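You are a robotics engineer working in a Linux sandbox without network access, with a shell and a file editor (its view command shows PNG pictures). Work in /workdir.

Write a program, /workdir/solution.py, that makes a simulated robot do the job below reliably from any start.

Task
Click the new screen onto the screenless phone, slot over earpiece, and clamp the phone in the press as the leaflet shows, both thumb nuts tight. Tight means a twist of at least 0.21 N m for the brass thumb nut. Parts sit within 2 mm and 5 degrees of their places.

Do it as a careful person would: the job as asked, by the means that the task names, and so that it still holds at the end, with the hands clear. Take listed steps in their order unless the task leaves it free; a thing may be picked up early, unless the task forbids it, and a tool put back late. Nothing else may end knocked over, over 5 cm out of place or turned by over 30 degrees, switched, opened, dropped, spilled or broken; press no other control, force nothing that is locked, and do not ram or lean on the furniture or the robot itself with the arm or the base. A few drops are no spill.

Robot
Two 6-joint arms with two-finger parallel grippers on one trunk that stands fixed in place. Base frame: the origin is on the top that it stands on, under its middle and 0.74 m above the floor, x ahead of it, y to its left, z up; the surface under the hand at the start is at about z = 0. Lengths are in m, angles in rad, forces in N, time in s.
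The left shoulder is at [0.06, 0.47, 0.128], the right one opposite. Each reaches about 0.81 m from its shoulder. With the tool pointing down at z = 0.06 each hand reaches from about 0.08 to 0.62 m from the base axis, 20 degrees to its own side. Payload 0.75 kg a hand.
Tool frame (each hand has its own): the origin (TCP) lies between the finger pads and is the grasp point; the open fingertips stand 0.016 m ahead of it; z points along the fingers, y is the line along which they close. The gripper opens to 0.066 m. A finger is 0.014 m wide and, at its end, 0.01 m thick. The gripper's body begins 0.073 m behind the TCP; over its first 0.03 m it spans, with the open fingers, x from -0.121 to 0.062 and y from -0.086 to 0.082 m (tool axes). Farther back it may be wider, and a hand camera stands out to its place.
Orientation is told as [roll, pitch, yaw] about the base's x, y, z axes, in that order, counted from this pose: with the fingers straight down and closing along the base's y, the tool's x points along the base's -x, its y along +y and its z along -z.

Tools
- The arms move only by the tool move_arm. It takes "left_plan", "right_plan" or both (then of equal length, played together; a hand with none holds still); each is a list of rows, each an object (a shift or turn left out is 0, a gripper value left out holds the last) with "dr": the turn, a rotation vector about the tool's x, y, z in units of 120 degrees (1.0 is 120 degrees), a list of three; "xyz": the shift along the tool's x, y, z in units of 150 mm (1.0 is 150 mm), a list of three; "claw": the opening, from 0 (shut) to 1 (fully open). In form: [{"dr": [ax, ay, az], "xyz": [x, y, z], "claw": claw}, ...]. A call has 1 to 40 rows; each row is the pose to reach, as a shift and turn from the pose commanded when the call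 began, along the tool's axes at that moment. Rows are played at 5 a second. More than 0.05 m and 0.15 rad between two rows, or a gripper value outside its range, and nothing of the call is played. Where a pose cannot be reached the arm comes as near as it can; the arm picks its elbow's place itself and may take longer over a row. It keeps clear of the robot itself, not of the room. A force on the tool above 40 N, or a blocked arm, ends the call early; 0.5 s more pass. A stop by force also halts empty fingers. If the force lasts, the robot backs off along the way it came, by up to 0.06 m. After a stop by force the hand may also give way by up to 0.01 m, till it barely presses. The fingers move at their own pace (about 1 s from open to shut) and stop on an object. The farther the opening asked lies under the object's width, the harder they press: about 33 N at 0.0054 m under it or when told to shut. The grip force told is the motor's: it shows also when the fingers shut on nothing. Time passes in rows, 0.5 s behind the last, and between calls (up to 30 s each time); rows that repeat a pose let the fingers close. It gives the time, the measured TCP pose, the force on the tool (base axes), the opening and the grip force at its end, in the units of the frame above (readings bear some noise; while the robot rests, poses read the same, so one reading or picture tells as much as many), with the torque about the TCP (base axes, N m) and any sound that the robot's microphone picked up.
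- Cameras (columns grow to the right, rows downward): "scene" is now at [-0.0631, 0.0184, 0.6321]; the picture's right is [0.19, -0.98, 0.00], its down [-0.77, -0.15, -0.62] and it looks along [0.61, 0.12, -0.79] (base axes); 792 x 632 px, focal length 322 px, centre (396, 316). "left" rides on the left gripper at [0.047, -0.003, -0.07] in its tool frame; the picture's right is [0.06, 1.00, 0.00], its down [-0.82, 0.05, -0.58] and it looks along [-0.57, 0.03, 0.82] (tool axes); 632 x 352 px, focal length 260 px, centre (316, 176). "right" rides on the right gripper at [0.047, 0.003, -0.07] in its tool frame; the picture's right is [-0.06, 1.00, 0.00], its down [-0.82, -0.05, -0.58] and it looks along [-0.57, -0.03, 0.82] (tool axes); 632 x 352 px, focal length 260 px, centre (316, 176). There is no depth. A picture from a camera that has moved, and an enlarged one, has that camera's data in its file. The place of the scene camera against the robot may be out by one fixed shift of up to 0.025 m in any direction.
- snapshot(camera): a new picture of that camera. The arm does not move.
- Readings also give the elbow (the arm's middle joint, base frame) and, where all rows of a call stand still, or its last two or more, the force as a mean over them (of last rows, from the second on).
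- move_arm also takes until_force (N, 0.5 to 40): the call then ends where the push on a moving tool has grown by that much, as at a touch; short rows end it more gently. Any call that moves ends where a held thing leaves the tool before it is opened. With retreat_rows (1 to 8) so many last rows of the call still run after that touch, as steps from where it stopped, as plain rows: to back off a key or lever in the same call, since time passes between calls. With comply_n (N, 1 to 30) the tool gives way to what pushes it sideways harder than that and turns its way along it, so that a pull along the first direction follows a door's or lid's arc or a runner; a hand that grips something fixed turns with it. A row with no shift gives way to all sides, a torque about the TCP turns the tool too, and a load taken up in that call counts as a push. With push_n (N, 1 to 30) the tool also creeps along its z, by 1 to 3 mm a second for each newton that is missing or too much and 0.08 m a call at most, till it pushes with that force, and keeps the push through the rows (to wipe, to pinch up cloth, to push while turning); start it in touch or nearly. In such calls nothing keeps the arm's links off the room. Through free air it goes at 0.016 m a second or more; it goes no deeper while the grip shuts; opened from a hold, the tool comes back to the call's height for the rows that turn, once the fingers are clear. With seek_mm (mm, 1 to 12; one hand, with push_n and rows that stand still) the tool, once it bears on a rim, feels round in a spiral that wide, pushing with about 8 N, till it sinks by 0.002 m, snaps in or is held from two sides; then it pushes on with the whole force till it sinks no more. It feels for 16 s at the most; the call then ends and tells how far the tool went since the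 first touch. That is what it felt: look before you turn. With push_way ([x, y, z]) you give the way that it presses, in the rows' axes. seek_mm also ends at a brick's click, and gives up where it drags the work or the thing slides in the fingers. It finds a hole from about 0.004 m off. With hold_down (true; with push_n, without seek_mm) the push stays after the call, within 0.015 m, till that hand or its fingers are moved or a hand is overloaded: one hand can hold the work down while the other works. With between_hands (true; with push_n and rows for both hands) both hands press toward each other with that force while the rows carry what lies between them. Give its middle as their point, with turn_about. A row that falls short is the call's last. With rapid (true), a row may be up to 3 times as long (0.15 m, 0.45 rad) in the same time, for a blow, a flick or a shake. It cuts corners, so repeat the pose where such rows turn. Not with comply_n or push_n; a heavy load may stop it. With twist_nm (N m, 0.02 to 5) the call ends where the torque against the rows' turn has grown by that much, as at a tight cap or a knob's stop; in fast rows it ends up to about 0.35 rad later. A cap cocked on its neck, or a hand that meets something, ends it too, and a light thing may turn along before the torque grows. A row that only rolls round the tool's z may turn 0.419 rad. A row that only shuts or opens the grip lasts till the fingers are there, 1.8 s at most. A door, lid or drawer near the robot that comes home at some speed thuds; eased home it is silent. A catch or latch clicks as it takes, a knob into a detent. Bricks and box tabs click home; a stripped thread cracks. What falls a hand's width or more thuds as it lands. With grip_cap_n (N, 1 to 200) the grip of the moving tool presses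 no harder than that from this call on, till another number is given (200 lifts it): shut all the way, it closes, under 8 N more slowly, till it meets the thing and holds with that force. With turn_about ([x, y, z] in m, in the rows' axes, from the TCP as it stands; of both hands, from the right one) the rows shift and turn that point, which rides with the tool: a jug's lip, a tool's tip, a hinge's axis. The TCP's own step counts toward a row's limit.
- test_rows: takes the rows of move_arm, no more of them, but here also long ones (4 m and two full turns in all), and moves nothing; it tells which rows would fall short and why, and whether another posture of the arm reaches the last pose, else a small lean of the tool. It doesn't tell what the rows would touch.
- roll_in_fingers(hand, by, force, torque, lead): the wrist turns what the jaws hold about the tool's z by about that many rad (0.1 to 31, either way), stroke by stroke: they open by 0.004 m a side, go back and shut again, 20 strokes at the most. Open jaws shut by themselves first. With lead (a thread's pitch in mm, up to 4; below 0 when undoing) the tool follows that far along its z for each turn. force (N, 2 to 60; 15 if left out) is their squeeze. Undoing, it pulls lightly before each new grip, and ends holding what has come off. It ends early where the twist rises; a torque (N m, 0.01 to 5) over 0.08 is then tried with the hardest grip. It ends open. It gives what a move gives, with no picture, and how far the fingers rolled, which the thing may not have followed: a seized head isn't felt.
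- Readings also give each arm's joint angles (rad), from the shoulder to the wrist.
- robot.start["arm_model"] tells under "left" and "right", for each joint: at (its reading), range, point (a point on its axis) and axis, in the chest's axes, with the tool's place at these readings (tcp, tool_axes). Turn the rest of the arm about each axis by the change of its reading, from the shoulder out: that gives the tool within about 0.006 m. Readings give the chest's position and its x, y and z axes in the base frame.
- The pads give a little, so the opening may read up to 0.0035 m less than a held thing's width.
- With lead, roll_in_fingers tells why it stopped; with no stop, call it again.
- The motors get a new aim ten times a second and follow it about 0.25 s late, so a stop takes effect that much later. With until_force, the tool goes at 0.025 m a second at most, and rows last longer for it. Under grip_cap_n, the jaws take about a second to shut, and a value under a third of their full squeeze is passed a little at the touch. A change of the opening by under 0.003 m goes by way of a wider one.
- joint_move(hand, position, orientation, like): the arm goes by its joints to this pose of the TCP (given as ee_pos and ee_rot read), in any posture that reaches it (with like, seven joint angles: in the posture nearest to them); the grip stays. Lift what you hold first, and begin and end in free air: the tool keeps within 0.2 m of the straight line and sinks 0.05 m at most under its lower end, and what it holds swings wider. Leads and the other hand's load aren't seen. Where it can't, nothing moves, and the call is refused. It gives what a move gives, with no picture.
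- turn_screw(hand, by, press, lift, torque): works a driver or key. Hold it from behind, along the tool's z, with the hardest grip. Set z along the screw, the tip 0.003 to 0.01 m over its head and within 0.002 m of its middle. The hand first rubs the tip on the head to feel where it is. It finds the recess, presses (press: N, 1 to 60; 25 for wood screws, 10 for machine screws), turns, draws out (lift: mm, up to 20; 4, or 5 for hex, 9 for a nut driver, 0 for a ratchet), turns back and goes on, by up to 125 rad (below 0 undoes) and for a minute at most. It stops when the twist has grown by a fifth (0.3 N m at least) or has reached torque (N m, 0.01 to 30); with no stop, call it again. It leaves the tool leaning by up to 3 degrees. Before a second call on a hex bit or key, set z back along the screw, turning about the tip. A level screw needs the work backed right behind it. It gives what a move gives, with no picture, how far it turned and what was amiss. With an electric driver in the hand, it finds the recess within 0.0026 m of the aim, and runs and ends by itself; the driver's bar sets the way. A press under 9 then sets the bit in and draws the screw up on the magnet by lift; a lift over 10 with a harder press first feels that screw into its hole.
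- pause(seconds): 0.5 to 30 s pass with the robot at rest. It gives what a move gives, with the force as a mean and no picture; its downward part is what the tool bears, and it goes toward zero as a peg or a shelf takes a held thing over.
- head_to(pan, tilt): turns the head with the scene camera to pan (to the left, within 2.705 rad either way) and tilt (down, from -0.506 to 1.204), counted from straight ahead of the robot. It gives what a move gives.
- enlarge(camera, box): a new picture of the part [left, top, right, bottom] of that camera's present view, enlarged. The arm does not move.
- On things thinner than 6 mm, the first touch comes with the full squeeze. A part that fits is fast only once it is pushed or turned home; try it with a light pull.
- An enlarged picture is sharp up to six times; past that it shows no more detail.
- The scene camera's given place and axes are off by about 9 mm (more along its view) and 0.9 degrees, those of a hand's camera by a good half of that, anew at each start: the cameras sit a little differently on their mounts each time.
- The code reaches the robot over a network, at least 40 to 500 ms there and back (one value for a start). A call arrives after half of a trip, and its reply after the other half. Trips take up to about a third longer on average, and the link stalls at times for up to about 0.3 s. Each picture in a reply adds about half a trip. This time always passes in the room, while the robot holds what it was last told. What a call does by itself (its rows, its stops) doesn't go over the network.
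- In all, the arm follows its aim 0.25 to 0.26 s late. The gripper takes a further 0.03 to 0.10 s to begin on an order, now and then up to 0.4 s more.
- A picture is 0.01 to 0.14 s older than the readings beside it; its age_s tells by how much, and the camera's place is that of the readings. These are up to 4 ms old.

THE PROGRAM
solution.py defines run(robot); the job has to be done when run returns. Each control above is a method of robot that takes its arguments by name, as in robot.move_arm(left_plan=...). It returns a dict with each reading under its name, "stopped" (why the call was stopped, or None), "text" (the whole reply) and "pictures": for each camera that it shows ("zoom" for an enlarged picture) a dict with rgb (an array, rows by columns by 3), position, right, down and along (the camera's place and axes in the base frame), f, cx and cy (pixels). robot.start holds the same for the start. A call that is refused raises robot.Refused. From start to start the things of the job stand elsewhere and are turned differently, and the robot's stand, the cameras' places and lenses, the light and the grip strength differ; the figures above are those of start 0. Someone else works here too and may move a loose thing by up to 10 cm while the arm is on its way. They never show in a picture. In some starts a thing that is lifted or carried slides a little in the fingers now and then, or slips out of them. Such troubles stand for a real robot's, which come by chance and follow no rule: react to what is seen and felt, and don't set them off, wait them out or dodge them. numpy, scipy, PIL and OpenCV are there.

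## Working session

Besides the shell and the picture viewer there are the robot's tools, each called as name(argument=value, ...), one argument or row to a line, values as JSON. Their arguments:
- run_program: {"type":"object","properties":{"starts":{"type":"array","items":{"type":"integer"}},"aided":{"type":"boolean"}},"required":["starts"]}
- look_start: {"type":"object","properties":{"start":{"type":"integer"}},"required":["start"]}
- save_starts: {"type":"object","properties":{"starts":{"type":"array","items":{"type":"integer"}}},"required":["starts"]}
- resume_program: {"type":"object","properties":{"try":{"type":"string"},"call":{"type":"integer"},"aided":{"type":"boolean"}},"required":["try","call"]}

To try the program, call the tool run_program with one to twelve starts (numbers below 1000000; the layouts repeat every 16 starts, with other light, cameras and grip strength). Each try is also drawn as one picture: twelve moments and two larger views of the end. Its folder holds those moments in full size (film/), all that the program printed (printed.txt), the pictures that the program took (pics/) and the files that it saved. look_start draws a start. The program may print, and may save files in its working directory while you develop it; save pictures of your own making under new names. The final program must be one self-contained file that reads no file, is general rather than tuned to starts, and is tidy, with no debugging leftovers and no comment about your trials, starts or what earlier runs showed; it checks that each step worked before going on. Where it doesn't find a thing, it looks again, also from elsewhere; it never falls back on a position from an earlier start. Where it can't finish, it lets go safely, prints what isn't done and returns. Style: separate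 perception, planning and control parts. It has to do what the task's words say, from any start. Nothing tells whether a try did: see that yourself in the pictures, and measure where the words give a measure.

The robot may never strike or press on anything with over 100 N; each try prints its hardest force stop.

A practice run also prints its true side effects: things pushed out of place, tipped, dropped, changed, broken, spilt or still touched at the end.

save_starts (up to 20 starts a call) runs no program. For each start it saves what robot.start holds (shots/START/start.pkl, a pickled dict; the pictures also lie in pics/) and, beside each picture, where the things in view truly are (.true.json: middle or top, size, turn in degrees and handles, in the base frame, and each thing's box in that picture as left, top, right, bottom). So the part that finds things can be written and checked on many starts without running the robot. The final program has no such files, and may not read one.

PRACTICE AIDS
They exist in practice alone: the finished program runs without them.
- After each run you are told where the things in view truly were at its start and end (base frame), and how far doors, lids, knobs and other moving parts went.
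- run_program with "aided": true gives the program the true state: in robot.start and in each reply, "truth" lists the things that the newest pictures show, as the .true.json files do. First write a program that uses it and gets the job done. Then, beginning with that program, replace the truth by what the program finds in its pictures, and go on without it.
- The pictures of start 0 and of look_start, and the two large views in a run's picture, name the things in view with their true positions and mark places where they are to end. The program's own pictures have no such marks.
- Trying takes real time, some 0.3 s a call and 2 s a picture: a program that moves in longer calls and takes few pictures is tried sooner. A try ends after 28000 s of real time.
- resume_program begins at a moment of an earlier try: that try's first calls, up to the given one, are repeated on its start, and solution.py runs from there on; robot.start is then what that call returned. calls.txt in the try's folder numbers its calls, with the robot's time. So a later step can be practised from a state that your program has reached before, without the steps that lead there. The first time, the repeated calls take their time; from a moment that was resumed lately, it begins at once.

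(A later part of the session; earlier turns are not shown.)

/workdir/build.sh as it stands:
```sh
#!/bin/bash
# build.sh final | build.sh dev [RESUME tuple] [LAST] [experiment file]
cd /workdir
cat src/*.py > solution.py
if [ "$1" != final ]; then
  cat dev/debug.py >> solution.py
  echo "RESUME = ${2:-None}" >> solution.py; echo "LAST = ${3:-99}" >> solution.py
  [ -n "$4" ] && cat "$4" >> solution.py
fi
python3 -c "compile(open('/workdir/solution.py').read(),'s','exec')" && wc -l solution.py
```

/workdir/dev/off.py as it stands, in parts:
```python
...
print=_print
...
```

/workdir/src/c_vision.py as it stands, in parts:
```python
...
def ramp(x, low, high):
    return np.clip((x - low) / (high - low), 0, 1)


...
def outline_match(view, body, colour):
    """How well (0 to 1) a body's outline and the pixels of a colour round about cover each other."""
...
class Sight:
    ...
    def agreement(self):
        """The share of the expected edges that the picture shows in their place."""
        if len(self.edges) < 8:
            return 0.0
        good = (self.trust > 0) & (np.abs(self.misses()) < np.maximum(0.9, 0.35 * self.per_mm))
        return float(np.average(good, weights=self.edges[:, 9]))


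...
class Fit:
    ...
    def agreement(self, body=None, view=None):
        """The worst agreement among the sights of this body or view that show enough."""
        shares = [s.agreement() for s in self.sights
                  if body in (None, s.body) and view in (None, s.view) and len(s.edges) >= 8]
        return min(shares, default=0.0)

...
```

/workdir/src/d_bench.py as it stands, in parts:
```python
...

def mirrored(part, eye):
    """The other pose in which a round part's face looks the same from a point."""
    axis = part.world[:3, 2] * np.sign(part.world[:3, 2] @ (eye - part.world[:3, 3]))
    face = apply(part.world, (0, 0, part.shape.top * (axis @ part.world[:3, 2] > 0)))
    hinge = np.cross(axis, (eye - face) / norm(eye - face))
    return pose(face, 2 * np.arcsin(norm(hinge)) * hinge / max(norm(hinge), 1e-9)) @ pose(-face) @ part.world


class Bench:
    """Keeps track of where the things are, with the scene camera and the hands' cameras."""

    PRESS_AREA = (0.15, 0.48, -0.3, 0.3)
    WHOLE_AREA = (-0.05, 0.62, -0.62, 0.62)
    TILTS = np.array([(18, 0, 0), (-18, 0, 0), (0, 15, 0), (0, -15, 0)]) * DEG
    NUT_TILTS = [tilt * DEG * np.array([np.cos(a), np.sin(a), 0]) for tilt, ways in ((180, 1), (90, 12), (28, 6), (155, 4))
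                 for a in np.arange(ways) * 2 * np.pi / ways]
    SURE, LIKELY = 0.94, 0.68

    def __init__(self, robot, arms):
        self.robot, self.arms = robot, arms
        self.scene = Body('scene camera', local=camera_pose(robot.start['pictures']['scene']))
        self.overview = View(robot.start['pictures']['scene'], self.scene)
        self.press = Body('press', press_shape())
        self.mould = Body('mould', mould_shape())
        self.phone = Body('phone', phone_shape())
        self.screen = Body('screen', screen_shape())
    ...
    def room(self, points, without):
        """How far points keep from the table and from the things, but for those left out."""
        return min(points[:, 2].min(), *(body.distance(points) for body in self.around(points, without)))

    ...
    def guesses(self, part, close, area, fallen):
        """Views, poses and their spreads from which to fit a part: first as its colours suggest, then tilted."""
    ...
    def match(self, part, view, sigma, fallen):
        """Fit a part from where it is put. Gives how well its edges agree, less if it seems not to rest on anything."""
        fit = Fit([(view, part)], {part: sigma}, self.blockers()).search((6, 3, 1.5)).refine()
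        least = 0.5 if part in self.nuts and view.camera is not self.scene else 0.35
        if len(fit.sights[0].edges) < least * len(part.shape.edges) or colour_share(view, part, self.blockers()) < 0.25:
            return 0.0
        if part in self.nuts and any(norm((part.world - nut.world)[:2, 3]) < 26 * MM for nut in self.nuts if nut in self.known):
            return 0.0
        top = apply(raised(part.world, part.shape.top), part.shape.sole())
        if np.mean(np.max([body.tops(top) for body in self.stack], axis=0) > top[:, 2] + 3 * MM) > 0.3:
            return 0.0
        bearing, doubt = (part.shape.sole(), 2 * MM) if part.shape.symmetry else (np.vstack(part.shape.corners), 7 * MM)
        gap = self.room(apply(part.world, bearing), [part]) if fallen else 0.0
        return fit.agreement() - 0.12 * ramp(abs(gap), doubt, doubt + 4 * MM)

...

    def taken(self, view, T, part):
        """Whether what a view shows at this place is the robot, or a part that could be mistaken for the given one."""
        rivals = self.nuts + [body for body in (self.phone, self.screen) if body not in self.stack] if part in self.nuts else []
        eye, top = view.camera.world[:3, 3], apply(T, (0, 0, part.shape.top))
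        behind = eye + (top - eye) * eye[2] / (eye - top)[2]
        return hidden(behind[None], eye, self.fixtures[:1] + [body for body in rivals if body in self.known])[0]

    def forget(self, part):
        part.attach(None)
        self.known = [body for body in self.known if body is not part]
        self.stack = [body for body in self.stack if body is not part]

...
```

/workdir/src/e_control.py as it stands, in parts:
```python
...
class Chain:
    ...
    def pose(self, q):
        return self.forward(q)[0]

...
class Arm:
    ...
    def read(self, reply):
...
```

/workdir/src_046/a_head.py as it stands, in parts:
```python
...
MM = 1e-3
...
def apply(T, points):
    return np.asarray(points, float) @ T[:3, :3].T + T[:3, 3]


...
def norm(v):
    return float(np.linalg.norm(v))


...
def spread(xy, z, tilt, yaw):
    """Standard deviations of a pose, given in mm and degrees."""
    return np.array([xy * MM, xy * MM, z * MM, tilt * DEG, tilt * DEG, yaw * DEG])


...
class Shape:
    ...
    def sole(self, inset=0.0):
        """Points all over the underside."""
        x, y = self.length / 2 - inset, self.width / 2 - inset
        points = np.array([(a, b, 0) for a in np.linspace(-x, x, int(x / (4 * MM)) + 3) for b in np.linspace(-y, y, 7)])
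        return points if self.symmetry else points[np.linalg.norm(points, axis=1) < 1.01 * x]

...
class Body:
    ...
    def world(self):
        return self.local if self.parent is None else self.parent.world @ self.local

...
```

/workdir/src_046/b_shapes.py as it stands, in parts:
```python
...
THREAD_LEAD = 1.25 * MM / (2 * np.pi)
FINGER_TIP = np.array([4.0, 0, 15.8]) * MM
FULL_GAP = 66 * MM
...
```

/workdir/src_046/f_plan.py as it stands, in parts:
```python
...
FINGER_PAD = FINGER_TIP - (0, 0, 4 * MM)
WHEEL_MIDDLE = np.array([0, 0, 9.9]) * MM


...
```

```bash
cd /workdir; sed -n 330,630p src/g_job.py
```

```text
            self.pick(part, move)
            missed.clear()
            turn = inv(seat()) @ move.goal
            self.place(move.arm, part, lambda: seat() @ turn)
            return self.see_home(part, seat())
        else:
            self.put_aside(part, self.planner.tipping(part) if is_upset(part) else self.planner.relay(part, goals))
        self.bench.forget(part)
        return False

    def lies_well(self, part, move):
        """Whether a part can be taken as it lies, though no arm reaches both it and its seat."""
        return move is None and self.planner.best(part, [part.world]) is not None and tilt_of(part.world) < 2 * DEG

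    def install(self, part, seat):
        """Bring a part to the pose seat(). After a trouble, begin again from wherever it has got to."""
        missed = []
        for _ in range(self.ATTEMPTS):
            lost = part not in self.bench.known
            if lost:
                self.locate(part)
            source = part.world
            try:
                if lost:
                    self.inspect(part, seat())
                if self.see_home(part, seat()) or self.attempt(part, seat, missed):
                    self.bench.stack.append(part)
                    return
            except Trouble as trouble:
                print('Trying again: %s.' % trouble)
                self.back_out(part, source)
        raise Trouble('the %s does not come to its place' % part.name)


class Turner:
    """Runs the nuts down their studs and tightens them, by strokes of the wrist."""

    STROKE, STEP, FINE_STEP = 4.7, 0.27, 0.08
    LAPS = 2 * [1.2] + [0.4] + 21 * [0.8] + 20 * [1.6]
    WRIST_STIFFNESS, WRIST_PLAY = 8.5, 0.006
    BEARING, TIGHT, FIRM = 0.17, 0.28, 0.345
    ROOM, SEEN_DOWN = 0.6 * MM, 2.5 * MM
    OPENING = 38 * MM

    def __init__(self, bench, planner, handler):
        self.bench, self.planner, self.handler, self.clicked = bench, planner, handler, handler.clicked

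    def on_stud(self, k, height):
        return level_over(self.bench.press, height) @ pose((k * STUD_X, 0, 0))

    def stand_upright(self, nut, height):
        nut.local = self.on_stud(np.sign(apply(inv(self.bench.press.world), nut.world[:3, 3])[0]), height)

    def seen_height(self, arm, nut):
        """How high the pictures show a nut above the plate."""
        counted = nut.local
        for _ in range(3):
            if self.bench.sight_nut(arm, nut):
                height, nut.local = nut.world[2, 3] - PLATE_TOP, counted
                return height
            arm.go(raised(arm.hand.world, 12 * MM) @ pose(turn=(0, 0, 0.4)))
        raise Trouble('a nut is not on its stud')

    def centre_on(self, arm, nut, tolerance):
        """Set the wrist's own axis on the nut's, however the wrist is rolled."""
        goal = apply(self.planner.turner(nut)[1], (0, 0, 13 * MM))

        def miss(q):
            T = arm.true_pose(q * (np.arange(6) != ROLL))
            return np.r_[(apply(T, (0, 0, 13 * MM)) - goal) * (1, 1, 0.5), 0.04 * T[:2, 2]]

        arm.settle(miss, lambda m: np.abs(m).max() < tolerance, 4)

    def go_to(self, nut, look):
        """Bring open fingers round a nut on its stud."""
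        arm, T = self.planner.turner(nut)
        if norm((arm.hand.world - T)[:3, 3]) > 5 * MM:
            self.handler.make_room_for(arm)
            arm.travel(raised(T, 25 * MM), claw=40 * MM / FULL_GAP)
            if look:
                self.seen_height(arm, nut)
            arm.go(raised(T, 20 * MM), T, stride=7 * MM)
        self.centre_on(arm, nut, 0.9 * MM)
        return arm

    def take_hold(self, arm, nut):
        arm.grip(0)
        demand(self.handler.holds(arm, nut), 'the fingers missed a nut')

    def twist(self, arm):
        """The twist on the nut, from the wrist's reading and from how far it trails its aim."""
        return (arm.reply[arm.side + '_torque'][2] + self.WRIST_STIFFNESS * (arm.roll_lag - self.WRIST_PLAY)) / 2

    def spin(self, arm, nut, angle):
        """Turn a free nut, clockwise or back. Tells whether it ran all the way."""
        count = int(np.ceil(abs(angle) / self.STROKE))
        end, free = angle / count / 2, True
        for _ in range(count):
            if free:
                arm.roll_to(-end, self.OPENING)
                self.centre_on(arm, nut, 1.3 * MM)
                self.take_hold(arm, nut)
                free = arm.roll_to(end, twist_nm=0.2 if angle > 0 else 0.7)
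                nut.local = raised(nut.local, -(arm.wound + end) * THREAD_LEAD)
        arm.roll_to(0, self.OPENING)
        return free

    def run_down(self, nut):
        """Run a nut that lies on its thread down until it is just short of the plate."""
        start = HANDLING['nut'].seat
        self.stand_upright(nut, start if nut.world[2, 3] > start - 2 * MM else nut.world[2, 3])
        for lap in range(4):
            arm = self.go_to(nut, look=not lap)
            free = self.spin(arm, nut, max(nut.world[2, 3] - PLATE_TOP - self.ROOM, 0.1 * MM) / THREAD_LEAD)
            height = self.seen_height(arm, nut)
            if height < self.SEEN_DOWN:
                self.stand_upright(nut, PLATE_TOP + self.ROOM)
                return
            self.stand_upright(nut, PLATE_TOP + height - 1.2 * MM)
            if not free:
                self.spin(self.go_to(nut, look=False), nut, -np.pi)
        raise Trouble('a nut does not run down')

    def turn_on(self, nut, angle, look):
        """Turn a nut on in steps, in fine ones once it bears, and no further if the screen pops. Gives the last twist."""
        arm = self.go_to(nut, look)
        aim, twist, most = -angle / 2, 0.0, 0.0
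        arm.roll_to(aim)
        self.take_hold(arm, nut)
        held = self.clicked()
        while most < self.FIRM and aim < angle / 2 + (0.5 if most > self.BEARING else -0.1) and self.clicked() >= held:
            aim += self.FINE_STEP if most > self.BEARING else min(self.STEP, angle / 2 - aim)
            arm.roll_to(aim)
            twist = self.twist(arm)
            most = max(most, twist)
        if most > self.BEARING:
            arm.roll_to(arm.wound)
        arm.grip(self.OPENING)
        return twist

    def tighten(self, nuts):
        """Turn the nuts by turns until each withstands the twist after the other. Gives their last twists.

        A nut that gets ahead tips the plate, and the screen pops. Then the other one catches up first.
        """
        nut, ahead, tight, look = nuts[0], None, [], False
        for visit, lap in enumerate(self.LAPS):
            held = self.clicked()
            try:
                twist = self.turn_on(nut, lap, look or visit % 16 > 13)
                tight, look = tight + [twist] if twist > self.TIGHT else [], False
            except Trouble as trouble:
                print('Trying again: %s.' % trouble)
                self.handler.make_room_for(None)
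                tight, look = [], True
            if len(tight) == 3:
                return tight[1:]
            ahead = None if self.clicked() or tight else nut if held else ahead
            nut = next(other for other in nuts if other is not (ahead or nut))
        raise Trouble('a nut does not come tight')

    def loosen(self, nuts):
        for nut in 2 * nuts:
            self.spin(self.go_to(nut, look=False), nut, -1.2)


class Job:
    """The steps of the leaflet."""

    def __init__(self, robot):
        self.robot, self.sounds = robot, []
        self.arms = [Arm(robot, side, self.sounds) for side in ('left', 'right')]
        self.bench = Bench(robot, self.arms)
        self.planner = Planner(self.bench, self.arms)
        self.handler = Handler(self.arms, self.bench, self.planner, self.clicked)
        self.turner = Turner(self.bench, self.planner, self.handler)

    def get_ready(self):
        bench = self.bench
        self.handler.make_room_for(None)
        bench.survey()
        x, y = bench.press.world[:2, 3]
        for arm, beside, height in [(self.arms[0], 0.13, 0.16), (self.arms[1], -0.13, 0.16), (self.arms[0], 0.09, 0.2)]:
            self.handler.make_room_for(arm)
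            arm.travel(flat(x, y + beside, height, -np.sign(beside) * np.pi / 2) @ DOWN)
            if bench.align_with_arm(arm):
                return
        raise Trouble('the hand cameras do not find the press')

    def lay_on(self, part, below, turn=0.0):
        self.handler.install(part, lambda: level_over(below, HANDLING[part.name].seat) @ flat(0, 0, 0, turn))

    def fit_mould(self):
        self.lay_on(self.bench.mould, self.bench.press)

    def fit_phone(self):
        """The earpiece goes to the left, as on the leaflet."""
        mould = self.bench.mould
        self.lay_on(self.bench.phone, mould, 0 if np.sin(yaw_of(mould.world)) < 0 else np.pi)

    def lay_screen(self):
        self.lay_on(self.bench.screen, self.bench.phone)

    def clicked(self):
        return [sound for sound in self.sounds if sound in ('snap', 'pop')][-1:] == ['snap']

    def click_screen(self):
        screen = self.bench.screen
        for _ in range(3):
            try:
                for along in (0, 35 * MM, -35 * MM):
                    self.handler.press_on(screen, along, self.clicked)
                    if self.clicked():
                        return
            except Trouble as trouble:
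                print('While pressing on the screen: %s.' % trouble)
            if self.clicked():
                return
            print('Trying again: the screen does not click.')
            self.bench.forget(screen)
            self.lay_screen()
        raise Trouble('the screen does not click')

    def fit_pad(self):
        self.lay_on(self.bench.pad, self.bench.press)

    def fit_plate(self):
        self.lay_on(self.bench.plate, self.bench.press)

    def pair_nuts(self):
        """Each nut with the stud that it is brought to most easily."""
        for nut in self.bench.nuts:
            if nut not in self.bench.known:
                self.handler.locate(nut)

        def cost(nut, k):
            move = self.planner.best(nut, alike(nut, self.turner.on_stud(k, HANDLING['nut'].seat)))
            return 20 if move is None else move.cost

        return min((list(zip(self.bench.nuts, sides)) for sides in ((1, -1), (-1, 1))),
                   key=lambda pairs: sum(cost(*pair) for pair in pairs))

    def fit_nut(self, nut, k):
        for _ in range(3):
            self.handler.install(nut, lambda: self.turner.on_stud(k, HANDLING['nut'].seat))
            try:
                return self.turner.run_down(nut)
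            except Trouble as trouble:
                print('Trying again: %s.' % trouble)
                self.handler.back_out(nut, nut.world)
        raise Trouble('a nut does not run down')

    def fit_nuts(self):
        for nut, k in self.pair_nuts():
            self.fit_nut(nut, k)

    def tighten_nuts(self):
        """Uneven pressure can unclick the screen. Then it is pressed on anew."""
        nuts = [body for body in reversed(self.bench.stack) if body in self.bench.nuts]
        twists = self.turner.tighten(nuts)
        for _ in range(2):
            if not self.clicked():
                print('Trying again: the screen has come loose.')
                self.turner.loosen(nuts)
                twists = self.turner.tighten(nuts[::-1])
        demand(self.clicked(), 'the screen has come loose')
        print('The screen is on and clamped. The nuts withstood %.2f and %.2f N m.' % tuple(twists))

    def steps(self):
        return [('look at the bench', self.get_ready), ('put the mould on the studs', self.fit_mould),
                ('lay the phone in the mould', self.fit_phone), ('lay the screen on the phone', self.lay_screen),
                ('click the screen on', self.click_screen), ('lay the pad on', self.fit_pad),
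                ('lay the plate on', self.fit_plate), ('run the nuts down', self.fit_nuts),
                ('tighten the nuts', self.tighten_nuts)]

    def withdraw(self):
        """Open the fingers and take the hands away."""
        for arm in self.arms:
            try:
                if not arm.parked:
                    arm.grip(max(arm.gap + 7 * MM, 40 * MM))
                arm.park()
            except Trouble as trouble:
                print('While withdrawing: %s.' % trouble)


def run(robot):
    job = Job(robot)
    steps = job.steps()
    for k, (_, step) in enumerate(steps):
        try:
            step()
        except Trouble as trouble:
            print('Stopped: %s. Not done: %s.' % (trouble, ', '.join(name for name, _ in steps[k:])))
            break
    job.withdraw()
```

```bash
cd /workdir; ./build.sh dev None 99; cat dev/off.py; time python3 /tmp/rim.py
```

```text
2520 solution.py
import sys; sys.path.insert(0,'/workdir/dev')
from util import *
import time, os
os.chdir('/tmp')
exec(srcs(*sorted(glob.glob('/workdir/src/*.py'))))
exec(open('/workdir/dev/debug.py').read())
def _say(*a): _print('[%.0fs]' % (_time.time()-_n['t0']), *a, flush=True)
print=_print
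class Fake:
    """answers pictures from a run's stored ones"""
    def __init__(s, run, scene, zooms):
        s.scene=load('/workdir/runs/%s/pics/%03d_scene'%(run,scene)); s.zooms=[load('/workdir/runs/%s/pics/%03d_zoom'%(run,k)) for k in zooms]
    def snapshot(s, camera): return {'pictures':{'scene':s.scene}}
    def enlarge(s, camera, box):
        c=np.array([(box[0]+box[2])/2,(box[1]+box[3])/2]); d=(c-[s.scene['cx'],s.scene['cy']])/s.scene['f']
        def off(z): return np.abs((d*z['f']+[z['cx'],z['cy']])/z['rgb'].shape[1::-1]-.5).max()
        z=min(s.zooms,key=off) if s.zooms else None
        return {'pictures':{'zoom':z if z is not None and off(z)<.42 else s.scene}}
def state(run,k,robot=None):
    job=_load('/workdir/runs/%s/state_%d.pkl'%(run,k),robot)
    for n in job.bench.nuts: n.shape=nut_shape()
    job.planner=Planner(job.bench,job.arms); job.handler=Handler(job.arms,job.bench,job.planner,job.clicked)
    for a in job.arms: a.hand.local=pose((0.3,a.chain.shoulder[1],0.22))@DOWN
    return job
def picmap(run):
    calls=[l.split() for l in open('/workdir/runs/%s/calls.txt'%run)]
    calls=[int(c[0]) for c in calls if c[-1] in ('snapshot','enlarge')]
    pics=[p for p in sorted(glob.glob('/workdir/runs/%s/pics/*.png'%run),key=lambda p:int(os.path.basename(p).split('_')[0])) if not os.path.basename(p).startswith('000')]
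    return dict(zip(calls,pics))
class Replay(Fake):
    """the scene picture before a call and the zooms since"""
    def __init__(s, run, call):
        m=picmap(run); k=max(c for c in m if c<=call and 'scene' in m[c])
        s.scene=load(m[k]); s.zooms=[load(m[c]) for c in m if k<c<=call and 'zoom' in m[c]]
== 045_start228 261
[16s] find nut True (237.9 130.4 11.1 | 90.4 -0.1 18.6) f.nut:0.67/102
   0.84 iou 0.51 (237.9 130.4 11.1 | 90.4 -0.1 18.6) axis [ 0.32 -0.95 -0.01]
   0.67 iou 0.16 (251.9 102.3 13.1 | -89.5 -57.7 18.3) axis [-0.32  0.95  0.  ]
   0.55 iou 0.44 (594.0 70.8 15.1 | -87.3 -0.0 0.6) axis [-0.01  1.    0.05]
   0.53 iou 0.55 (246.8 120.9 15.0 | -178.5 -17.1 -0.2) axis [ 0.29  0.03 -0.96]
   0.43 iou 0.39 (244.0 113.9 -1.8 | -0.2 0.3 -0.0) axis [0.01 0.   1.  ]
   best iou: 0.53 iou 0.55 (246.8 120.9 15.0 | -178.5 -17.1 -0.2) axis [ 0.29  0.03 -0.96] 55
== 045_start228 303
[33s] find nut True (165.3 194.3 3.3 | -39.0 -4.4 11.2) f.nut:0.51/81
   0.68 iou 0.65 (165.3 194.3 3.3 | -39.0 -4.4 11.2) axis [-0.18  0.61  0.78]
   0.65 iou 0.63 (169.1 195.4 2.9 | -31.2 -29.6 5.9) axis [-0.47  0.47  0.74]
   0.64 iou 0.82 (161.7 214.2 12.9 | 90.3 -0.0 7.4) axis [ 0.13 -0.99 -0.  ]
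   0.62 iou 0.79 (161.4 191.1 16.9 | -89.8 0.0 -1.9) axis [0.03 1.   0.  ]
   0.61 iou 0.74 (160.0 191.1 18.0 | -97.1 -30.8 15.8) axis [-0.21  0.97 -0.11]
   best iou: 0.64 iou 0.82 (161.7 214.2 12.9 | 90.3 -0.0 7.4) axis [ 0.13 -0.99 -0.  ] 54
== 046_start234 216
[56s] find nut False (412.5 119.1 0.0 | 0.0 0.0 0.0) f.nut:0.35/96
   0.58 iou 0.54 (185.5 118.4 17.7 | 1.3 -75.2 1.3) axis [-0.97 -0.04  0.26]
   0.56 iou 0.44 (170.4 116.3 21.8 | 177.7 23.8 -180.0) axis [ 0.4   0.04 -0.91]
   0.56 iou 0.49 (165.7 115.7 14.9 | -178.7 83.4 178.7) axis [ 0.99 -0.05 -0.11]
   0.55 iou 0.51 (179.1 128.4 12.5 | 86.7 -59.6 -31.3) axis [-0.56 -0.83  0.03]
   0.52 iou 0.45 (579.8 8.5 16.3 | 96.5 0.0 -0.8) axis [-0.01 -0.99 -0.11]
   best iou: 0.48 iou 0.73 (173.2 129.2 15.1 | 103.3 29.1 39.3) axis [ 0.53 -0.82 -0.2 ] 77
== 046_start234 258
[82s] find nut False (412.5 119.1 0.0 | 0.0 0.0 0.0) f.nut:0.28/96
   0.67 iou 0.78 (196.0 72.4 17.7 | -96.3 0.1 1.8) axis [-0.03  0.99 -0.11]
   0.61 iou 0.42 (195.7 70.4 2.6 | -49.1 -10.3 8.2) axis [-0.22  0.73  0.64]
   0.54 iou 0.64 (195.8 95.2 16.2 | 95.0 -0.2 5.6) axis [ 0.1  -0.99 -0.09]
   0.53 iou 0.53 (200.0 85.0 7.0 | 30.7 -20.5 -1.5) axis [-0.31 -0.5   0.81]
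   0.51 iou 0.56 (195.3 82.5 15.4 | -176.2 -24.9 -0.8) axis [ 0.42  0.06 -0.9 ]
   best iou: 0.67 iou 0.78 (196.0 72.4 17.7 | -96.3 0.1 1.8) axis [-0.03  0.99 -0.11] 77
== 046_start234 273
[104s] find nut False (412.5 119.1 0.0 | 0.0 0.0 0.0) f.nut:0.33/96
   0.67 iou 0.79 (196.3 72.5 17.3 | -96.2 0.1 1.9) axis [-0.03  0.99 -0.11]
   0.57 iou 0.43 (196.0 70.5 2.5 | -49.2 -11.0 8.8) axis [-0.24  0.73  0.64]
   0.54 iou 0.64 (195.7 95.1 16.3 | 95.2 -0.3 5.6) axis [ 0.1  -0.99 -0.09]
   0.50 iou 0.57 (195.3 82.5 15.4 | -176.2 -24.8 -0.8) axis [ 0.42  0.06 -0.91]
   0.50 iou 0.48 (191.9 81.6 22.7 | -172.1 12.8 179.2) axis [ 0.22 -0.14 -0.97]
   best iou: 0.67 iou 0.79 (196.3 72.5 17.3 | -96.2 0.1 1.9) axis [-0.03  0.99 -0.11] 77
== 046_start234 288
[126s] find nut False (412.5 119.1 0.0 | 0.0 0.0 0.0) f.nut:0.33/96
   0.68 iou 0.74 (193.8 73.4 16.6 | -91.1 0.1 6.4) axis [-0.11  0.99 -0.02]
   0.59 iou 0.66 (191.1 90.3 16.6 | 94.6 -0.3 8.4) axis [ 0.15 -0.99 -0.08]
   0.57 iou 0.47 (187.2 87.3 17.9 | 125.5 25.5 45.8) axis [ 0.41 -0.75 -0.52]
   0.55 iou 0.50 (201.4 70.3 14.8 | -50.5 -48.3 8.2) axis [-0.58  0.7   0.42]
   0.54 iou 0.38 (582.0 8.8 16.2 | 64.0 -29.8 -29.1) axis [-0.63 -0.68  0.38]
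   best iou: 0.68 iou 0.74 (193.8 73.4 16.6 | -91.1 0.1 6.4) axis [-0.11  0.99 -0.02] 77
== 045_start228 213
[134s] find nut True (472.2 127.1 23.0 | 179.4 1.1 179.9) f.nut:0.38/101
   0.92 iou 0.94 (472.2 127.1 23.0 | 179.4 1.1 179.9) axis [ 0.02  0.01 -1.  ]
   0.79 iou 0.96 (474.2 127.5 0.2 | -0.2 0.8 -0.0) axis [0.01 0.   1.  ]
   0.79 iou 0.96 (473.4 127.3 1.0 | -0.3 1.0 -0.0) axis [0.02 0.   1.  ]
   0.78 iou 0.95 (470.4 126.8 4.2 | -0.0 1.5 0.2) axis [0.03 0.   1.  ]
   0.78 iou 0.93 (468.0 126.2 27.8 | 179.5 2.3 -179.9) axis [ 0.04  0.01 -1.  ]
   best iou: 0.79 iou 0.96 (474.2 127.5 0.2 | -0.2 0.8 -0.0) axis [0.01 0.   1.  ] 30
== 046_start234 236
[137s] find nut True (155.2 79.8 15.2 | 179.7 0.3 -0.0) f.nut:0.99/101
   0.99 iou 0.96 (155.2 79.8 15.2 | 179.7 0.3 -0.0) axis [-0.   -0.01 -1.  ]
   0.79 iou 0.95 (154.8 79.6 -3.9 | -0.2 -0.0 0.0) axis [-0.  0.  1.]
   0.79 iou 0.95 (154.8 79.5 -3.8 | -0.4 0.0 -0.0) axis [0.   0.01 1.  ]
   0.45 iou 0.39 (575.4 -128.2 4.7 | -3.8 -5.2 0.2) axis [-0.09  0.07  0.99]
   0.40 iou 0.29 (613.1 100.4 1.9 | -4.9 7.0 -0.3) axis [0.12 0.08 0.99]
   best iou: 0.99 iou 0.96 (155.2 79.8 15.2 | 179.7 0.3 -0.0) axis [-0.   -0.01 -1.  ] 9
== 046_start234 305
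[138s] find nut True (161.9 71.9 -0.3 | 0.4 -0.1 -0.0) f.nut:0.99/81
   0.99 iou 0.95 (161.9 71.9 -0.3 | 0.4 -0.1 -0.0) axis [-0.   -0.01  1.  ]
   best iou: 0.99 iou 0.95 (161.9 71.9 -0.3 | 0.4 -0.1 -0.0) axis [-0.   -0.01  1.  ] 1
== 045_start222 192
[155s] find nut True (311.7 -122.7 56.6 | -16.0 -42.9 38.5) f.nut:0.98/81
   0.98 iou 0.81 (311.7 -122.7 56.6 | -16.0 -42.9 38.5) axis [-0.68 -0.19  0.7 ]
   0.90 iou 0.65 (304.8 -134.3 57.7 | -41.1 -8.2 17.9) axis [-0.3   0.59  0.75]
   0.53 iou 0.67 (306.0 -127.1 49.7 | -2.2 -11.1 0.2) axis [-0.19  0.04  0.98]
   0.48 iou 0.50 (601.3 -88.4 16.9 | 90.3 0.0 -4.2) axis [-0.07 -1.   -0.01]
   0.46 iou 0.66 (306.3 -113.9 57.6 | 78.5 0.1 1.7) axis [ 0.03 -0.98  0.2 ]
   best iou: 0.00 iou 0.82 (322.8 -132.6 28.3 | 0.0 -4.3 -0.0) axis [-0.08 -0.    1.  ] 67
real	2m35.487s
user	5m0.279s
sys	0m0.403s
```

```bash
cd /workdir; cat dev/debug.py; cat dev/brief.sh; df -h /workdir | tail -1
```

```text
# ---- development only ----
import pickle as _pickle, time as _time, os as _os, traceback as _tb, sys as _sys
import warnings as _w; _w.simplefilter('ignore', UserWarning)
np.set_printoptions(precision=2, suppress=True, linewidth=200)
_n = {'calls': 0, 'pic': 0, 't0': _time.time()}
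_log = []
_pics = []
def _say(*a):
    with open('log.txt', 'a') as f: print('[%3d %4.0fs]' % (_n['calls'], _time.time() - _n['t0']), *a, file=f)
_print = print
def print(*a, **k):
    if k: return _print(*a, **k)
    _print(*a); _say(*a)
def _p(T):
    r = Rotation.from_matrix(T[:3, :3]).as_euler('xyz', degrees=True)
    return '(%.1f %.1f %.1f | %.1f %.1f %.1f)' % (*(T[:3, 3] * 1e3), *r)
def _d(v):
    return '(%.2f %.2f %.2f | %.2f %.2f %.2f)' % (*(v[:3] * 1e3), *(v[3:] / DEG))
class _Robot:
    def __init__(s, r): s._r = r; s.start = r.start; s.Refused = r.Refused
    def __getattr__(s, k):
        if k.startswith('_'): raise AttributeError(k)
        f = getattr(s._r, k)
        def g(**kw):
            out = f(**kw); _n['calls'] += 1
            t = out.get('text', '')
            if k in ('snapshot', 'enlarge'): _pics.append(out); del _pics[:-2]
            extra = [l for l in t.split('\n') if not l.startswith(('clock', 'left_', 'right_', 'chest', 'head pan', 'left joints allow', 'right joints allow', 'stops so far'))]
            if out.get('stopped') or out.get('heard') or (k not in ('snapshot', 'enlarge') and any(extra)): _say('   ', k, 'stopped:', out.get('stopped'), extra)
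            return out
        return g
def _draw(fit, tag):
    views = []
    for v, _ in fit.pairs:
        if v not in views: views.append(v)
    ims = []
    for v in views:
        im = cv2.resize(np.clip(v.rgb[:, :, ::-1], 0, 255).astype(np.uint8), None, fx=1.5, fy=1.5, interpolation=cv2.INTER_CUBIC)
        for s in fit.sights:
            if s.view is v:
                good = (s.trust > 0) & (np.abs(s.misses()) < np.maximum(0.9, 0.35 * s.per_mm))
                for p, g in zip(s.pixels, good):
                    q = (p + 0.5) * 1.5 - 0.5
                    cv2.circle(im, (int(q[0] * 16), int(q[1] * 16)), 16, (255, 255, 0) if g else (255, 0, 255), -1, cv2.LINE_AA, 4)
        ims.append(im)
    w = max(i.shape[1] for i in ims)
    cv2.imwrite('fit_%03d_%s.jpg' % (_n['calls'], tag), np.vstack([np.pad(i, ((0, 0), (0, w - i.shape[1]), (0, 0))) for i in ims]), [1, 88])
_last = {}
def _wrap(cls, name, after=None, before=None):
    f = getattr(cls, name)
    def g(self, *a, **k):
        b = before(self, *a, **k) if before else None
        out = f(self, *a, **k)
        if after: after(self, out, b, *a, **k)
        return out
    setattr(cls, name, g)
_wrap(Fit, 'refine', lambda s, o, b, *a, **k: _last.update(fit=s))
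def _agree(fit):
    return ' '.join('%s%s:%.2f/%d' % ('c.' if s.view.camera.parent else 'f.', s.body.name, s.agreement(), len(s.edges)) for s in fit.sights if len(s.edges) >= 8)
def _sight_before(s, arm, *a, **k):
    part = a[0] if a else None
    return arm.hand.world.copy(), (part.local.copy() if part else None)
def _sight_after(tag):
    def f(s, out, b, arm, *a, **k):
        fit = _last['fit']; _draw(fit, tag); part = a[0] if a else None
        _say(tag, part.name if part else '', out, k, 'hand moved', _d(between(b[0], arm.hand.world)), 'err', _d(arm.error.at(arm.q)))
        _say('      ', _agree(fit))
        if tag == 'nut': _say('       nut in press', _p(inv(s.press.world) @ part.world), 'moved', _d(between(b[1], part.local)))
        if tag == 'stack':
            _say('       part moved', _d(between(b[1], part.local)), 'in press', _p(inv(s.press.world) @ part.world), 'in hand', _p(DOWN @ inv(arm.hand.world) @ part.world))
            far = [v for v, _ in fit.pairs if v.camera is s.scene]; close = [v for v, _ in fit.pairs if v.camera is not s.scene]
            if far and out and False:
                T0 = part.world.copy(); f2 = Fit([(far[0], part)] + [(far[0], x) for x in s.stack if x is not part], {part: spread(20, 20, 5, 5 if part.shape.symmetry else .01), s.scene: spread(5, 5, 1, 1)}, s.blockers()).refine((1, .8, .5, .5))
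                _say('       scene-only shift (base)', (part.world - T0)[:3, 3] * 1e3, 'rot', between(T0, part.world)[3:] / DEG); f2.undo()
        if tag == 'part':
            _say('       tip in part', apply(inv(part.world) @ arm.hand.world, FINGER_TIP) * 1e3)
    return f
_wrap(Bench, 'sight_part', _sight_after('part'), _sight_before)
_wrap(Bench, 'sight_stack', _sight_after('stack'), _sight_before)
_wrap(Bench, 'sight_nut', _sight_after('nut'), _sight_before)
_wrap(Bench, 'align_with_arm', _sight_after('align'), _sight_before)
_wrap(Bench, 'find', lambda s, o, b, part, *a, **k: (_draw(_last['fit'], 'find') if o is not None else 0, _say('find', part.name, o is not None, _p(part.world), _agree(_last['fit']))))
_wrap(Bench, 'survey', lambda s, o, b: [_say('  ', x.name, _p(x.world)) for x in s.known])
def _played(s, out, b, aims, claw=None, **k):
    _log.append((s.side, _n['calls'], _sys._getframe(2).f_code.co_name, np.array(aims), s.q.copy(), s.bias.copy(), s.reply[s.side + '_force']))
    _say('   ', s.side[0], '/'.join(_sys._getframe(i).f_code.co_name for i in (2, 3, 4, 5) if _sys._getframe(i).f_code.co_name not in ('g', 'follow', '_dropping_play')), len(aims), 'rows; at', _p(s.hand.world @ DOWN), 'lag', np.round((s.q - s.aim - s.sag(s.q)) * 1e3, 1), 'F', s.reply[s.side + '_force'], 'Tz', s.reply[s.side + '_torque'][2], 'gap %.1f' % (s.gap * 1e3))
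_wrap(Arm, 'play', _played)
_wrap(Planner, 'best', lambda s, o, b, part, *a, **k: _say('plan', part.name, None if o is None else ('%.2f' % o.cost, o.arm.side, 'grasp', _p(o.grasp @ DOWN), 'goal', _p(o.goal))))
_wrap(Turner, 'twist', lambda s, o, b, arm: _say('      twist %.2f wound %.3f lag %.3f Tz %.2f' % (o, arm.wound, arm.roll_lag, arm.reply[arm.side + '_torque'][2])))
_wrap(Turner, 'turn_on', lambda s, o, b, nut, *a, **k: _say('TURN', s.bench.nuts.index(nut), a, '%.2f' % o, 'S' if s.clicked() else 'p', 'z %.2f' % (nut.world[2, 3] * 1e3)))
def _save(job, k):
    robots = [(o, o.robot) for o in [job, job.bench] + job.arms]
    for o, _ in robots: o.robot = None
    for a in job.arms:
        a.reply = {x: y for x, y in a.reply.items() if x != 'pictures'}
    class P(_pickle.Pickler):
        def reducer_override(s, o):
            if isinstance(o, type) and o.__name__ in globals() and globals()[o.__name__] is o and o.__module__ == Job.__module__: return eval, (o.__name__,)
            return NotImplemented
    with open('state_%d.pkl' % k, 'wb') as f: P(f).dump(job)
    for o, r in robots: o.robot = r
    _say('=== saved state', k, 'at call', _n['calls'])
def _keep_before(s, arm, part, wide=False, *a):
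    if wide and part.rides_on(arm.hand) and not a and part.name == 'nut':
        _save(_last['job'], 1000 + _n['calls']); return 1000 + _n['calls']
def _keep_after(s, out, b, arm, part, *a):
    if b: _pickle.dump(([{'pictures': p['pictures']} for p in _pics], arm.side, arm.hand.world, part.world), open('pics_%d.pkl' % b, 'wb'))
_wrap(Bench, 'sight_held', lambda s, o, b, arm, part: (_draw(_last['fit'], 'held'), _say('held', part.name, o, _agree(_last['fit']), 'moved', _d(between(b[1], part.local)), 'in hand', _p(DOWN @ part.local))), _sight_before)
def _load(path, robot):
    class U(_pickle.Unpickler):
        def find_class(s, m, n):
            if n == 'eval': return lambda x: globals()[x]
            return super().find_class(m, n)
    job = U(open(path, 'rb')).load()
    for o in [job, job.bench] + job.arms: o.robot = robot
    return job
def run(robot):
    robot = _Robot(robot); first = 0
    if RESUME:
        job = _load('/workdir/runs/%s/state_%d.pkl' % RESUME[:2], robot); first = RESUME[1]; _n['calls'] = RESUME[2]
        job.planner = Planner(job.bench, job.arms)
        for n in job.bench.nuts: n.shape = nut_shape()
        if not hasattr(job, 'sounds'):
            job.sounds = ['snap']
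            for a in job.arms: a.sounds = job.sounds; a.load = 0.0; a.hand.shape = gripper_shape()
            for n in job.bench.nuts: n.shape = nut_shape()
        for a in job.arms: a.chain.clockwise = -np.sign(a.chain.axes[ROLL, 2])
        job.handler = Handler(job.arms, job.bench, job.planner, job.clicked)
        job.turner = Turner(job.bench, job.planner, job.handler)
    else:
        job = Job(robot)
        for a in job.arms: _say(a.side, 'mount', _d(between(a.mount, a.camera.local)))
    _last['job'] = job
    try:
        if 'experiment' in globals(): first = experiment(job)
        if first is None: return
        for k, (name, step) in enumerate(job.steps()):
            if k < first or k > LAST: continue
            _say('=== step', k, name); step(); _save(job, k + 1)
        if LAST > 50: job.withdraw()
    except Trouble:
        print(_tb.format_exc()); job.withdraw()
    except Exception:
        print(_tb.format_exc())
    finally:
        print('SOUNDS', job.sounds, 'calls', _n['calls'], 'real %.0f' % (_time.time() - _n['t0']))
        _pickle.dump(_log, open('log.pkl', 'wb'))
#!/bin/bash
# brief.sh run_folder : the main events of a try
grep -E "=== step|Trying|While|Stopped|Trouble|heard|stopped: [a-z]|TURN|SOUNDS| False |plan |Error|FORCED|INSTALLED|INSPECTED|find " runs/$1/log.txt | cut -c1-${2:-170}
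/dev/vda        252G  9.2G   72G  12% /
```

```bash
cd /workdir; python3 - <<'E'
p='src/d_bench.py'; s=open(p).read()
old=s[s.index("def mirrored(part, eye):"):s.index("class Bench:")]
new='''def twins(nut, eye):
    """The other poses in which a nut's wheel looks much the same from a point: leaning the other way, and end for end."""
    T = nut.world
    axis = T[:3, 2] * np.sign(T[:3, 2] @ (eye - T[:3, 3]))
    face = apply(T, (0, 0, nut.shape.top * (axis @ T[:3, 2] > 0)))
    hinge = np.cross(axis, (eye - face) / norm(eye - face))
    return [pose(face, 2 * np.arcsin(norm(hinge)) * hinge / max(norm(hinge), 1e-9)) @ pose(-face) @ T,
            T @ pose(2 * WHEEL_MIDDLE, (np.pi, 0, 0))]


'''
s=s.replace(old,new)
old=s[s.index("        bearing, doubt = (part.shape.sole(), 2 * MM)"):s.index("    def taken(self")]
new='''        if not fallen:
            return fit.agreement()
        bearing, doubt = (part.shape.sole(), 2 * MM) if part.shape.symmetry else (np.vstack(part.shape.corners), 7 * MM)
        gap = self.room(apply(part.world, bearing), [part])
        cover = ramp(outline_match(view, part, 'brass or glare'), 0, 0.8) if part in self.nuts else 1
        return fit.agreement() * cover - 0.12 * ramp(abs(gap), doubt, doubt + 4 * MM)

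    def find(self, part, close=None, area=WHOLE_AREA, fallen=False):
        """Look for a loose part in the overview or in a hand's view. Gives the view that shows it, or None."""
        self.forget(part)
        best = nothing = (0.0, part.local, None)
        tumbled = fallen and part in self.nuts
        for count, (view, part.local, sigma) in enumerate(self.guesses(part, close, area, fallen)):
            best = max(best, (self.match(part, view, sigma, fallen), part.local, view), key=lambda item: item[0])
            if best[0] > max(self.SURE - count * (0.005 if fallen else 0.03), self.LIKELY):
                break
        score, part.local, view = best
        for part.local in twins(part, view.camera.world[:3, 3]) if tumbled and 0 < score < self.SURE else ():
            best = max(best, (self.match(part, view, spread(2, 2, 6, 0.01), fallen), part.local, view), key=lambda item: item[0])
        _, part.local, view = best if best[0] > (self.POSSIBLE if tumbled else self.LIKELY) else nothing
        if view is not None:
            self.known.append(part)
        return view

'''
s=s.replace(old,new)
s=s.replace("    SURE, LIKELY = 0.94, 0.68\n","    SURE, LIKELY, POSSIBLE = 0.94, 0.68, 0.56\n")
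open(p,'w').write(s)
p='src/f_plan.py'; s=open(p).read()
s=s.replace("WHEEL_MIDDLE = np.array([0, 0, 9.9]) * MM\n","")
open(p,'w').write(s)
p='src/b_shapes.py'; s=open(p).read()
print('STUD_X' in s)
E
grep -n "FINGER_TIP = " src/*.py; sed -i 's/^FINGER_TIP = np.array(\[4.0, 0, 15.8\]) \* MM/WHEEL_MIDDLE = np.array([0, 0, 9.9]) * MM\n&/' src/b_shapes.py; grep -n "WHEEL_MIDDLE" src/*.py; time python3 /tmp/rim.py
```

```text
True
src/b_shapes.py:4:FINGER_TIP = np.array([4.0, 0, 15.8]) * MM
src/b_shapes.py:4:WHEEL_MIDDLE = np.array([0, 0, 9.9]) * MM
src/d_bench.py:24:            T @ pose(2 * WHEEL_MIDDLE, (np.pi, 0, 0))]
src/f_plan.py:193:        axis, middle = nut.world[:3, 2], apply(nut.world, WHEEL_MIDDLE)
== 045_start228 261
[21s] find nut True (244.5 110.9 11.4 | -92.0 -0.1 19.9) f.nut:0.85/95
   0.70 iou 0.66 (244.5 110.9 11.4 | -92.0 -0.1 19.9) axis [-0.34  0.94 -0.03]
   0.53 iou 0.51 (237.9 130.4 11.1 | 90.4 -0.1 18.6) axis [ 0.32 -0.95 -0.01]
   0.36 iou 0.55 (246.8 120.9 15.0 | -178.5 -17.1 -0.2) axis [ 0.29  0.03 -0.96]
   0.33 iou 0.74 (241.3 129.6 16.4 | 106.3 29.5 34.0) axis [ 0.42 -0.87 -0.24]
   0.32 iou 0.55 (242.2 119.1 22.6 | 174.6 22.1 -179.9) axis [ 0.38  0.1  -0.92]
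   best iou: 0.33 iou 0.74 (241.3 129.6 16.4 | 106.3 29.5 34.0) axis [ 0.42 -0.87 -0.24] 77
== 045_start228 303
[41s] find nut True (163.5 193.3 14.5 | -91.8 -0.0 6.1) f.nut:0.86/95
   0.86 iou 0.90 (163.5 193.3 14.5 | -91.8 -0.0 6.1) axis [-0.11  0.99 -0.03]
   0.64 iou 0.82 (161.7 214.2 12.9 | 90.3 -0.0 7.4) axis [ 0.13 -0.99 -0.  ]
   0.62 iou 0.79 (161.4 191.1 16.9 | -89.8 0.0 -1.9) axis [0.03 1.   0.  ]
   0.56 iou 0.74 (160.0 191.1 18.0 | -97.1 -30.8 15.8) axis [-0.21  0.97 -0.11]
   0.55 iou 0.65 (165.3 194.3 3.3 | -39.0 -4.4 11.2) axis [-0.18  0.61  0.78]
   best iou: 0.86 iou 0.90 (163.5 193.3 14.5 | -91.8 -0.0 6.1) axis [-0.11  0.99 -0.03] 77
== 046_start234 216
[64s] find nut False (412.5 119.1 0.0 | 0.0 0.0 0.0) f.nut:0.42/91
   0.44 iou 0.73 (173.2 129.2 15.1 | 103.3 29.1 39.3) axis [ 0.53 -0.82 -0.2 ]
   0.39 iou 0.54 (185.5 118.4 17.7 | 1.3 -75.2 1.3) axis [-0.97 -0.04  0.26]
   0.38 iou 0.64 (175.9 108.2 17.8 | -91.6 -0.1 -3.8) axis [ 0.07  1.   -0.03]
   0.35 iou 0.51 (179.1 128.4 12.5 | 86.7 -59.6 -31.3) axis [-0.56 -0.83  0.03]
   0.35 iou 0.55 (175.2 132.1 16.3 | 75.4 -27.7 -9.9) axis [-0.28 -0.93  0.22]
   best iou: 0.44 iou 0.73 (173.2 129.2 15.1 | 103.3 29.1 39.3) axis [ 0.53 -0.82 -0.2 ] 79
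== 046_start234 258
[87s] find nut True (196.0 72.4 17.7 | -96.3 0.1 1.8) f.nut:0.61/104
   0.66 iou 0.78 (196.0 72.4 17.7 | -96.3 0.1 1.8) axis [-0.03  0.99 -0.11]
   0.49 iou 0.64 (196.2 95.3 15.3 | 94.9 0.2 6.0) axis [ 0.1  -0.99 -0.09]
   0.43 iou 0.64 (195.8 95.2 16.2 | 95.0 -0.2 5.6) axis [ 0.1  -0.99 -0.09]
   0.36 iou 0.56 (195.3 82.5 15.4 | -176.2 -24.9 -0.8) axis [ 0.42  0.06 -0.9 ]
   0.35 iou 0.53 (200.0 85.0 7.0 | 30.7 -20.5 -1.5) axis [-0.31 -0.5   0.81]
   best iou: 0.66 iou 0.78 (196.0 72.4 17.7 | -96.3 0.1 1.8) axis [-0.03  0.99 -0.11] 79
== 046_start234 273
[110s] find nut True (196.3 72.5 17.3 | -96.2 0.1 1.9) f.nut:0.46/95
   0.67 iou 0.79 (196.3 72.5 17.3 | -96.2 0.1 1.9) axis [-0.03  0.99 -0.11]
   0.44 iou 0.64 (195.7 95.1 16.3 | 95.2 -0.3 5.6) axis [ 0.1  -0.99 -0.09]
   0.35 iou 0.57 (195.3 82.5 15.4 | -176.2 -24.8 -0.8) axis [ 0.42  0.06 -0.91]
   0.32 iou 0.57 (196.4 96.6 15.4 | 101.5 -0.1 6.5) axis [ 0.11 -0.97 -0.2 ]
   0.32 iou 0.53 (200.0 85.1 6.9 | 31.1 -20.2 -1.4) axis [-0.31 -0.51  0.8 ]
   best iou: 0.67 iou 0.79 (196.3 72.5 17.3 | -96.2 0.1 1.9) axis [-0.03  0.99 -0.11] 79
== 046_start234 288
[134s] find nut True (193.8 73.4 16.6 | -91.1 0.1 6.4) f.nut:0.58/104
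   0.63 iou 0.74 (193.8 73.4 16.6 | -91.1 0.1 6.4) axis [-0.11  0.99 -0.02]
   0.48 iou 0.66 (191.1 90.3 16.6 | 94.6 -0.3 8.4) axis [ 0.15 -0.99 -0.08]
   0.46 iou 0.63 (194.8 95.0 17.7 | 94.4 0.0 6.9) axis [ 0.12 -0.99 -0.08]
   0.35 iou 0.54 (203.4 72.0 2.1 | -45.8 -22.6 2.3) axis [-0.3   0.71  0.64]
   0.35 iou 0.54 (184.7 85.3 16.9 | 115.9 55.8 92.9) axis [ 0.92 -0.32 -0.24]
   best iou: 0.63 iou 0.74 (193.8 73.4 16.6 | -91.1 0.1 6.4) axis [-0.11  0.99 -0.02] 79
== 045_start228 213
[143s] find nut True (472.2 127.1 23.0 | 179.4 1.1 179.9) f.nut:0.76/82
   0.92 iou 0.94 (472.2 127.1 23.0 | 179.4 1.1 179.9) axis [ 0.02  0.01 -1.  ]
   0.79 iou 0.96 (474.2 127.5 0.2 | -0.2 0.8 -0.0) axis [0.01 0.   1.  ]
   0.79 iou 0.96 (473.4 127.3 1.0 | -0.3 1.0 -0.0) axis [0.02 0.   1.  ]
   0.78 iou 0.95 (470.4 126.8 4.2 | -0.0 1.5 0.2) axis [0.03 0.   1.  ]
   0.78 iou 0.93 (468.0 126.2 27.8 | 179.5 2.3 -179.9) axis [ 0.04  0.01 -1.  ]
   best iou: 0.79 iou 0.96 (474.2 127.5 0.2 | -0.2 0.8 -0.0) axis [0.01 0.   1.  ] 31
== 046_start234 236
[146s] find nut True (155.2 79.8 15.2 | 179.7 0.3 -0.0) f.nut:0.99/101
   0.99 iou 0.96 (155.2 79.8 15.2 | 179.7 0.3 -0.0) axis [-0.   -0.01 -1.  ]
   0.79 iou 0.95 (154.8 79.6 -3.9 | -0.2 -0.0 0.0) axis [-0.  0.  1.]
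   0.79 iou 0.95 (154.8 79.5 -3.8 | -0.4 0.0 -0.0) axis [0.   0.01 1.  ]
   0.22 iou 0.39 (575.4 -128.2 4.7 | -3.8 -5.2 0.2) axis [-0.09  0.07  0.99]
   0.19 iou 0.39 (581.3 2.2 5.6 | 1.8 -4.8 -0.1) axis [-0.08 -0.03  1.  ]
   best iou: 0.99 iou 0.96 (155.2 79.8 15.2 | 179.7 0.3 -0.0) axis [-0.   -0.01 -1.  ] 9
== 046_start234 305
[147s] find nut True (161.9 71.9 -0.3 | 0.4 -0.1 -0.0) f.nut:0.99/81
   0.99 iou 0.95 (161.9 71.9 -0.3 | 0.4 -0.1 -0.0) axis [-0.   -0.01  1.  ]
   best iou: 0.99 iou 0.95 (161.9 71.9 -0.3 | 0.4 -0.1 -0.0) axis [-0.   -0.01  1.  ] 1
== 045_start222 192
[166s] find nut True (311.7 -122.7 56.6 | -16.0 -42.9 38.5) f.nut:0.55/101
   0.98 iou 0.81 (311.7 -122.7 56.6 | -16.0 -42.9 38.5) axis [-0.68 -0.19  0.7 ]
   0.74 iou 0.65 (304.8 -134.3 57.7 | -41.1 -8.2 17.9) axis [-0.3   0.59  0.75]
   0.55 iou 0.81 (300.9 -119.2 72.0 | 141.4 -10.9 20.2) axis [ 0.35 -0.54 -0.77]
   0.45 iou 0.67 (306.0 -127.1 49.7 | -2.2 -11.1 0.2) axis [-0.19  0.04  0.98]
   0.38 iou 0.80 (297.5 -120.0 64.3 | 113.9 57.9 79.5) axis [ 0.84 -0.5  -0.22]
   best iou: 0.00 iou 0.82 (322.8 -132.6 28.3 | 0.0 -4.3 -0.0) axis [-0.08 -0.    1.  ] 68
real	2m46.775s
user	5m22.755s
sys	0m0.499s
```

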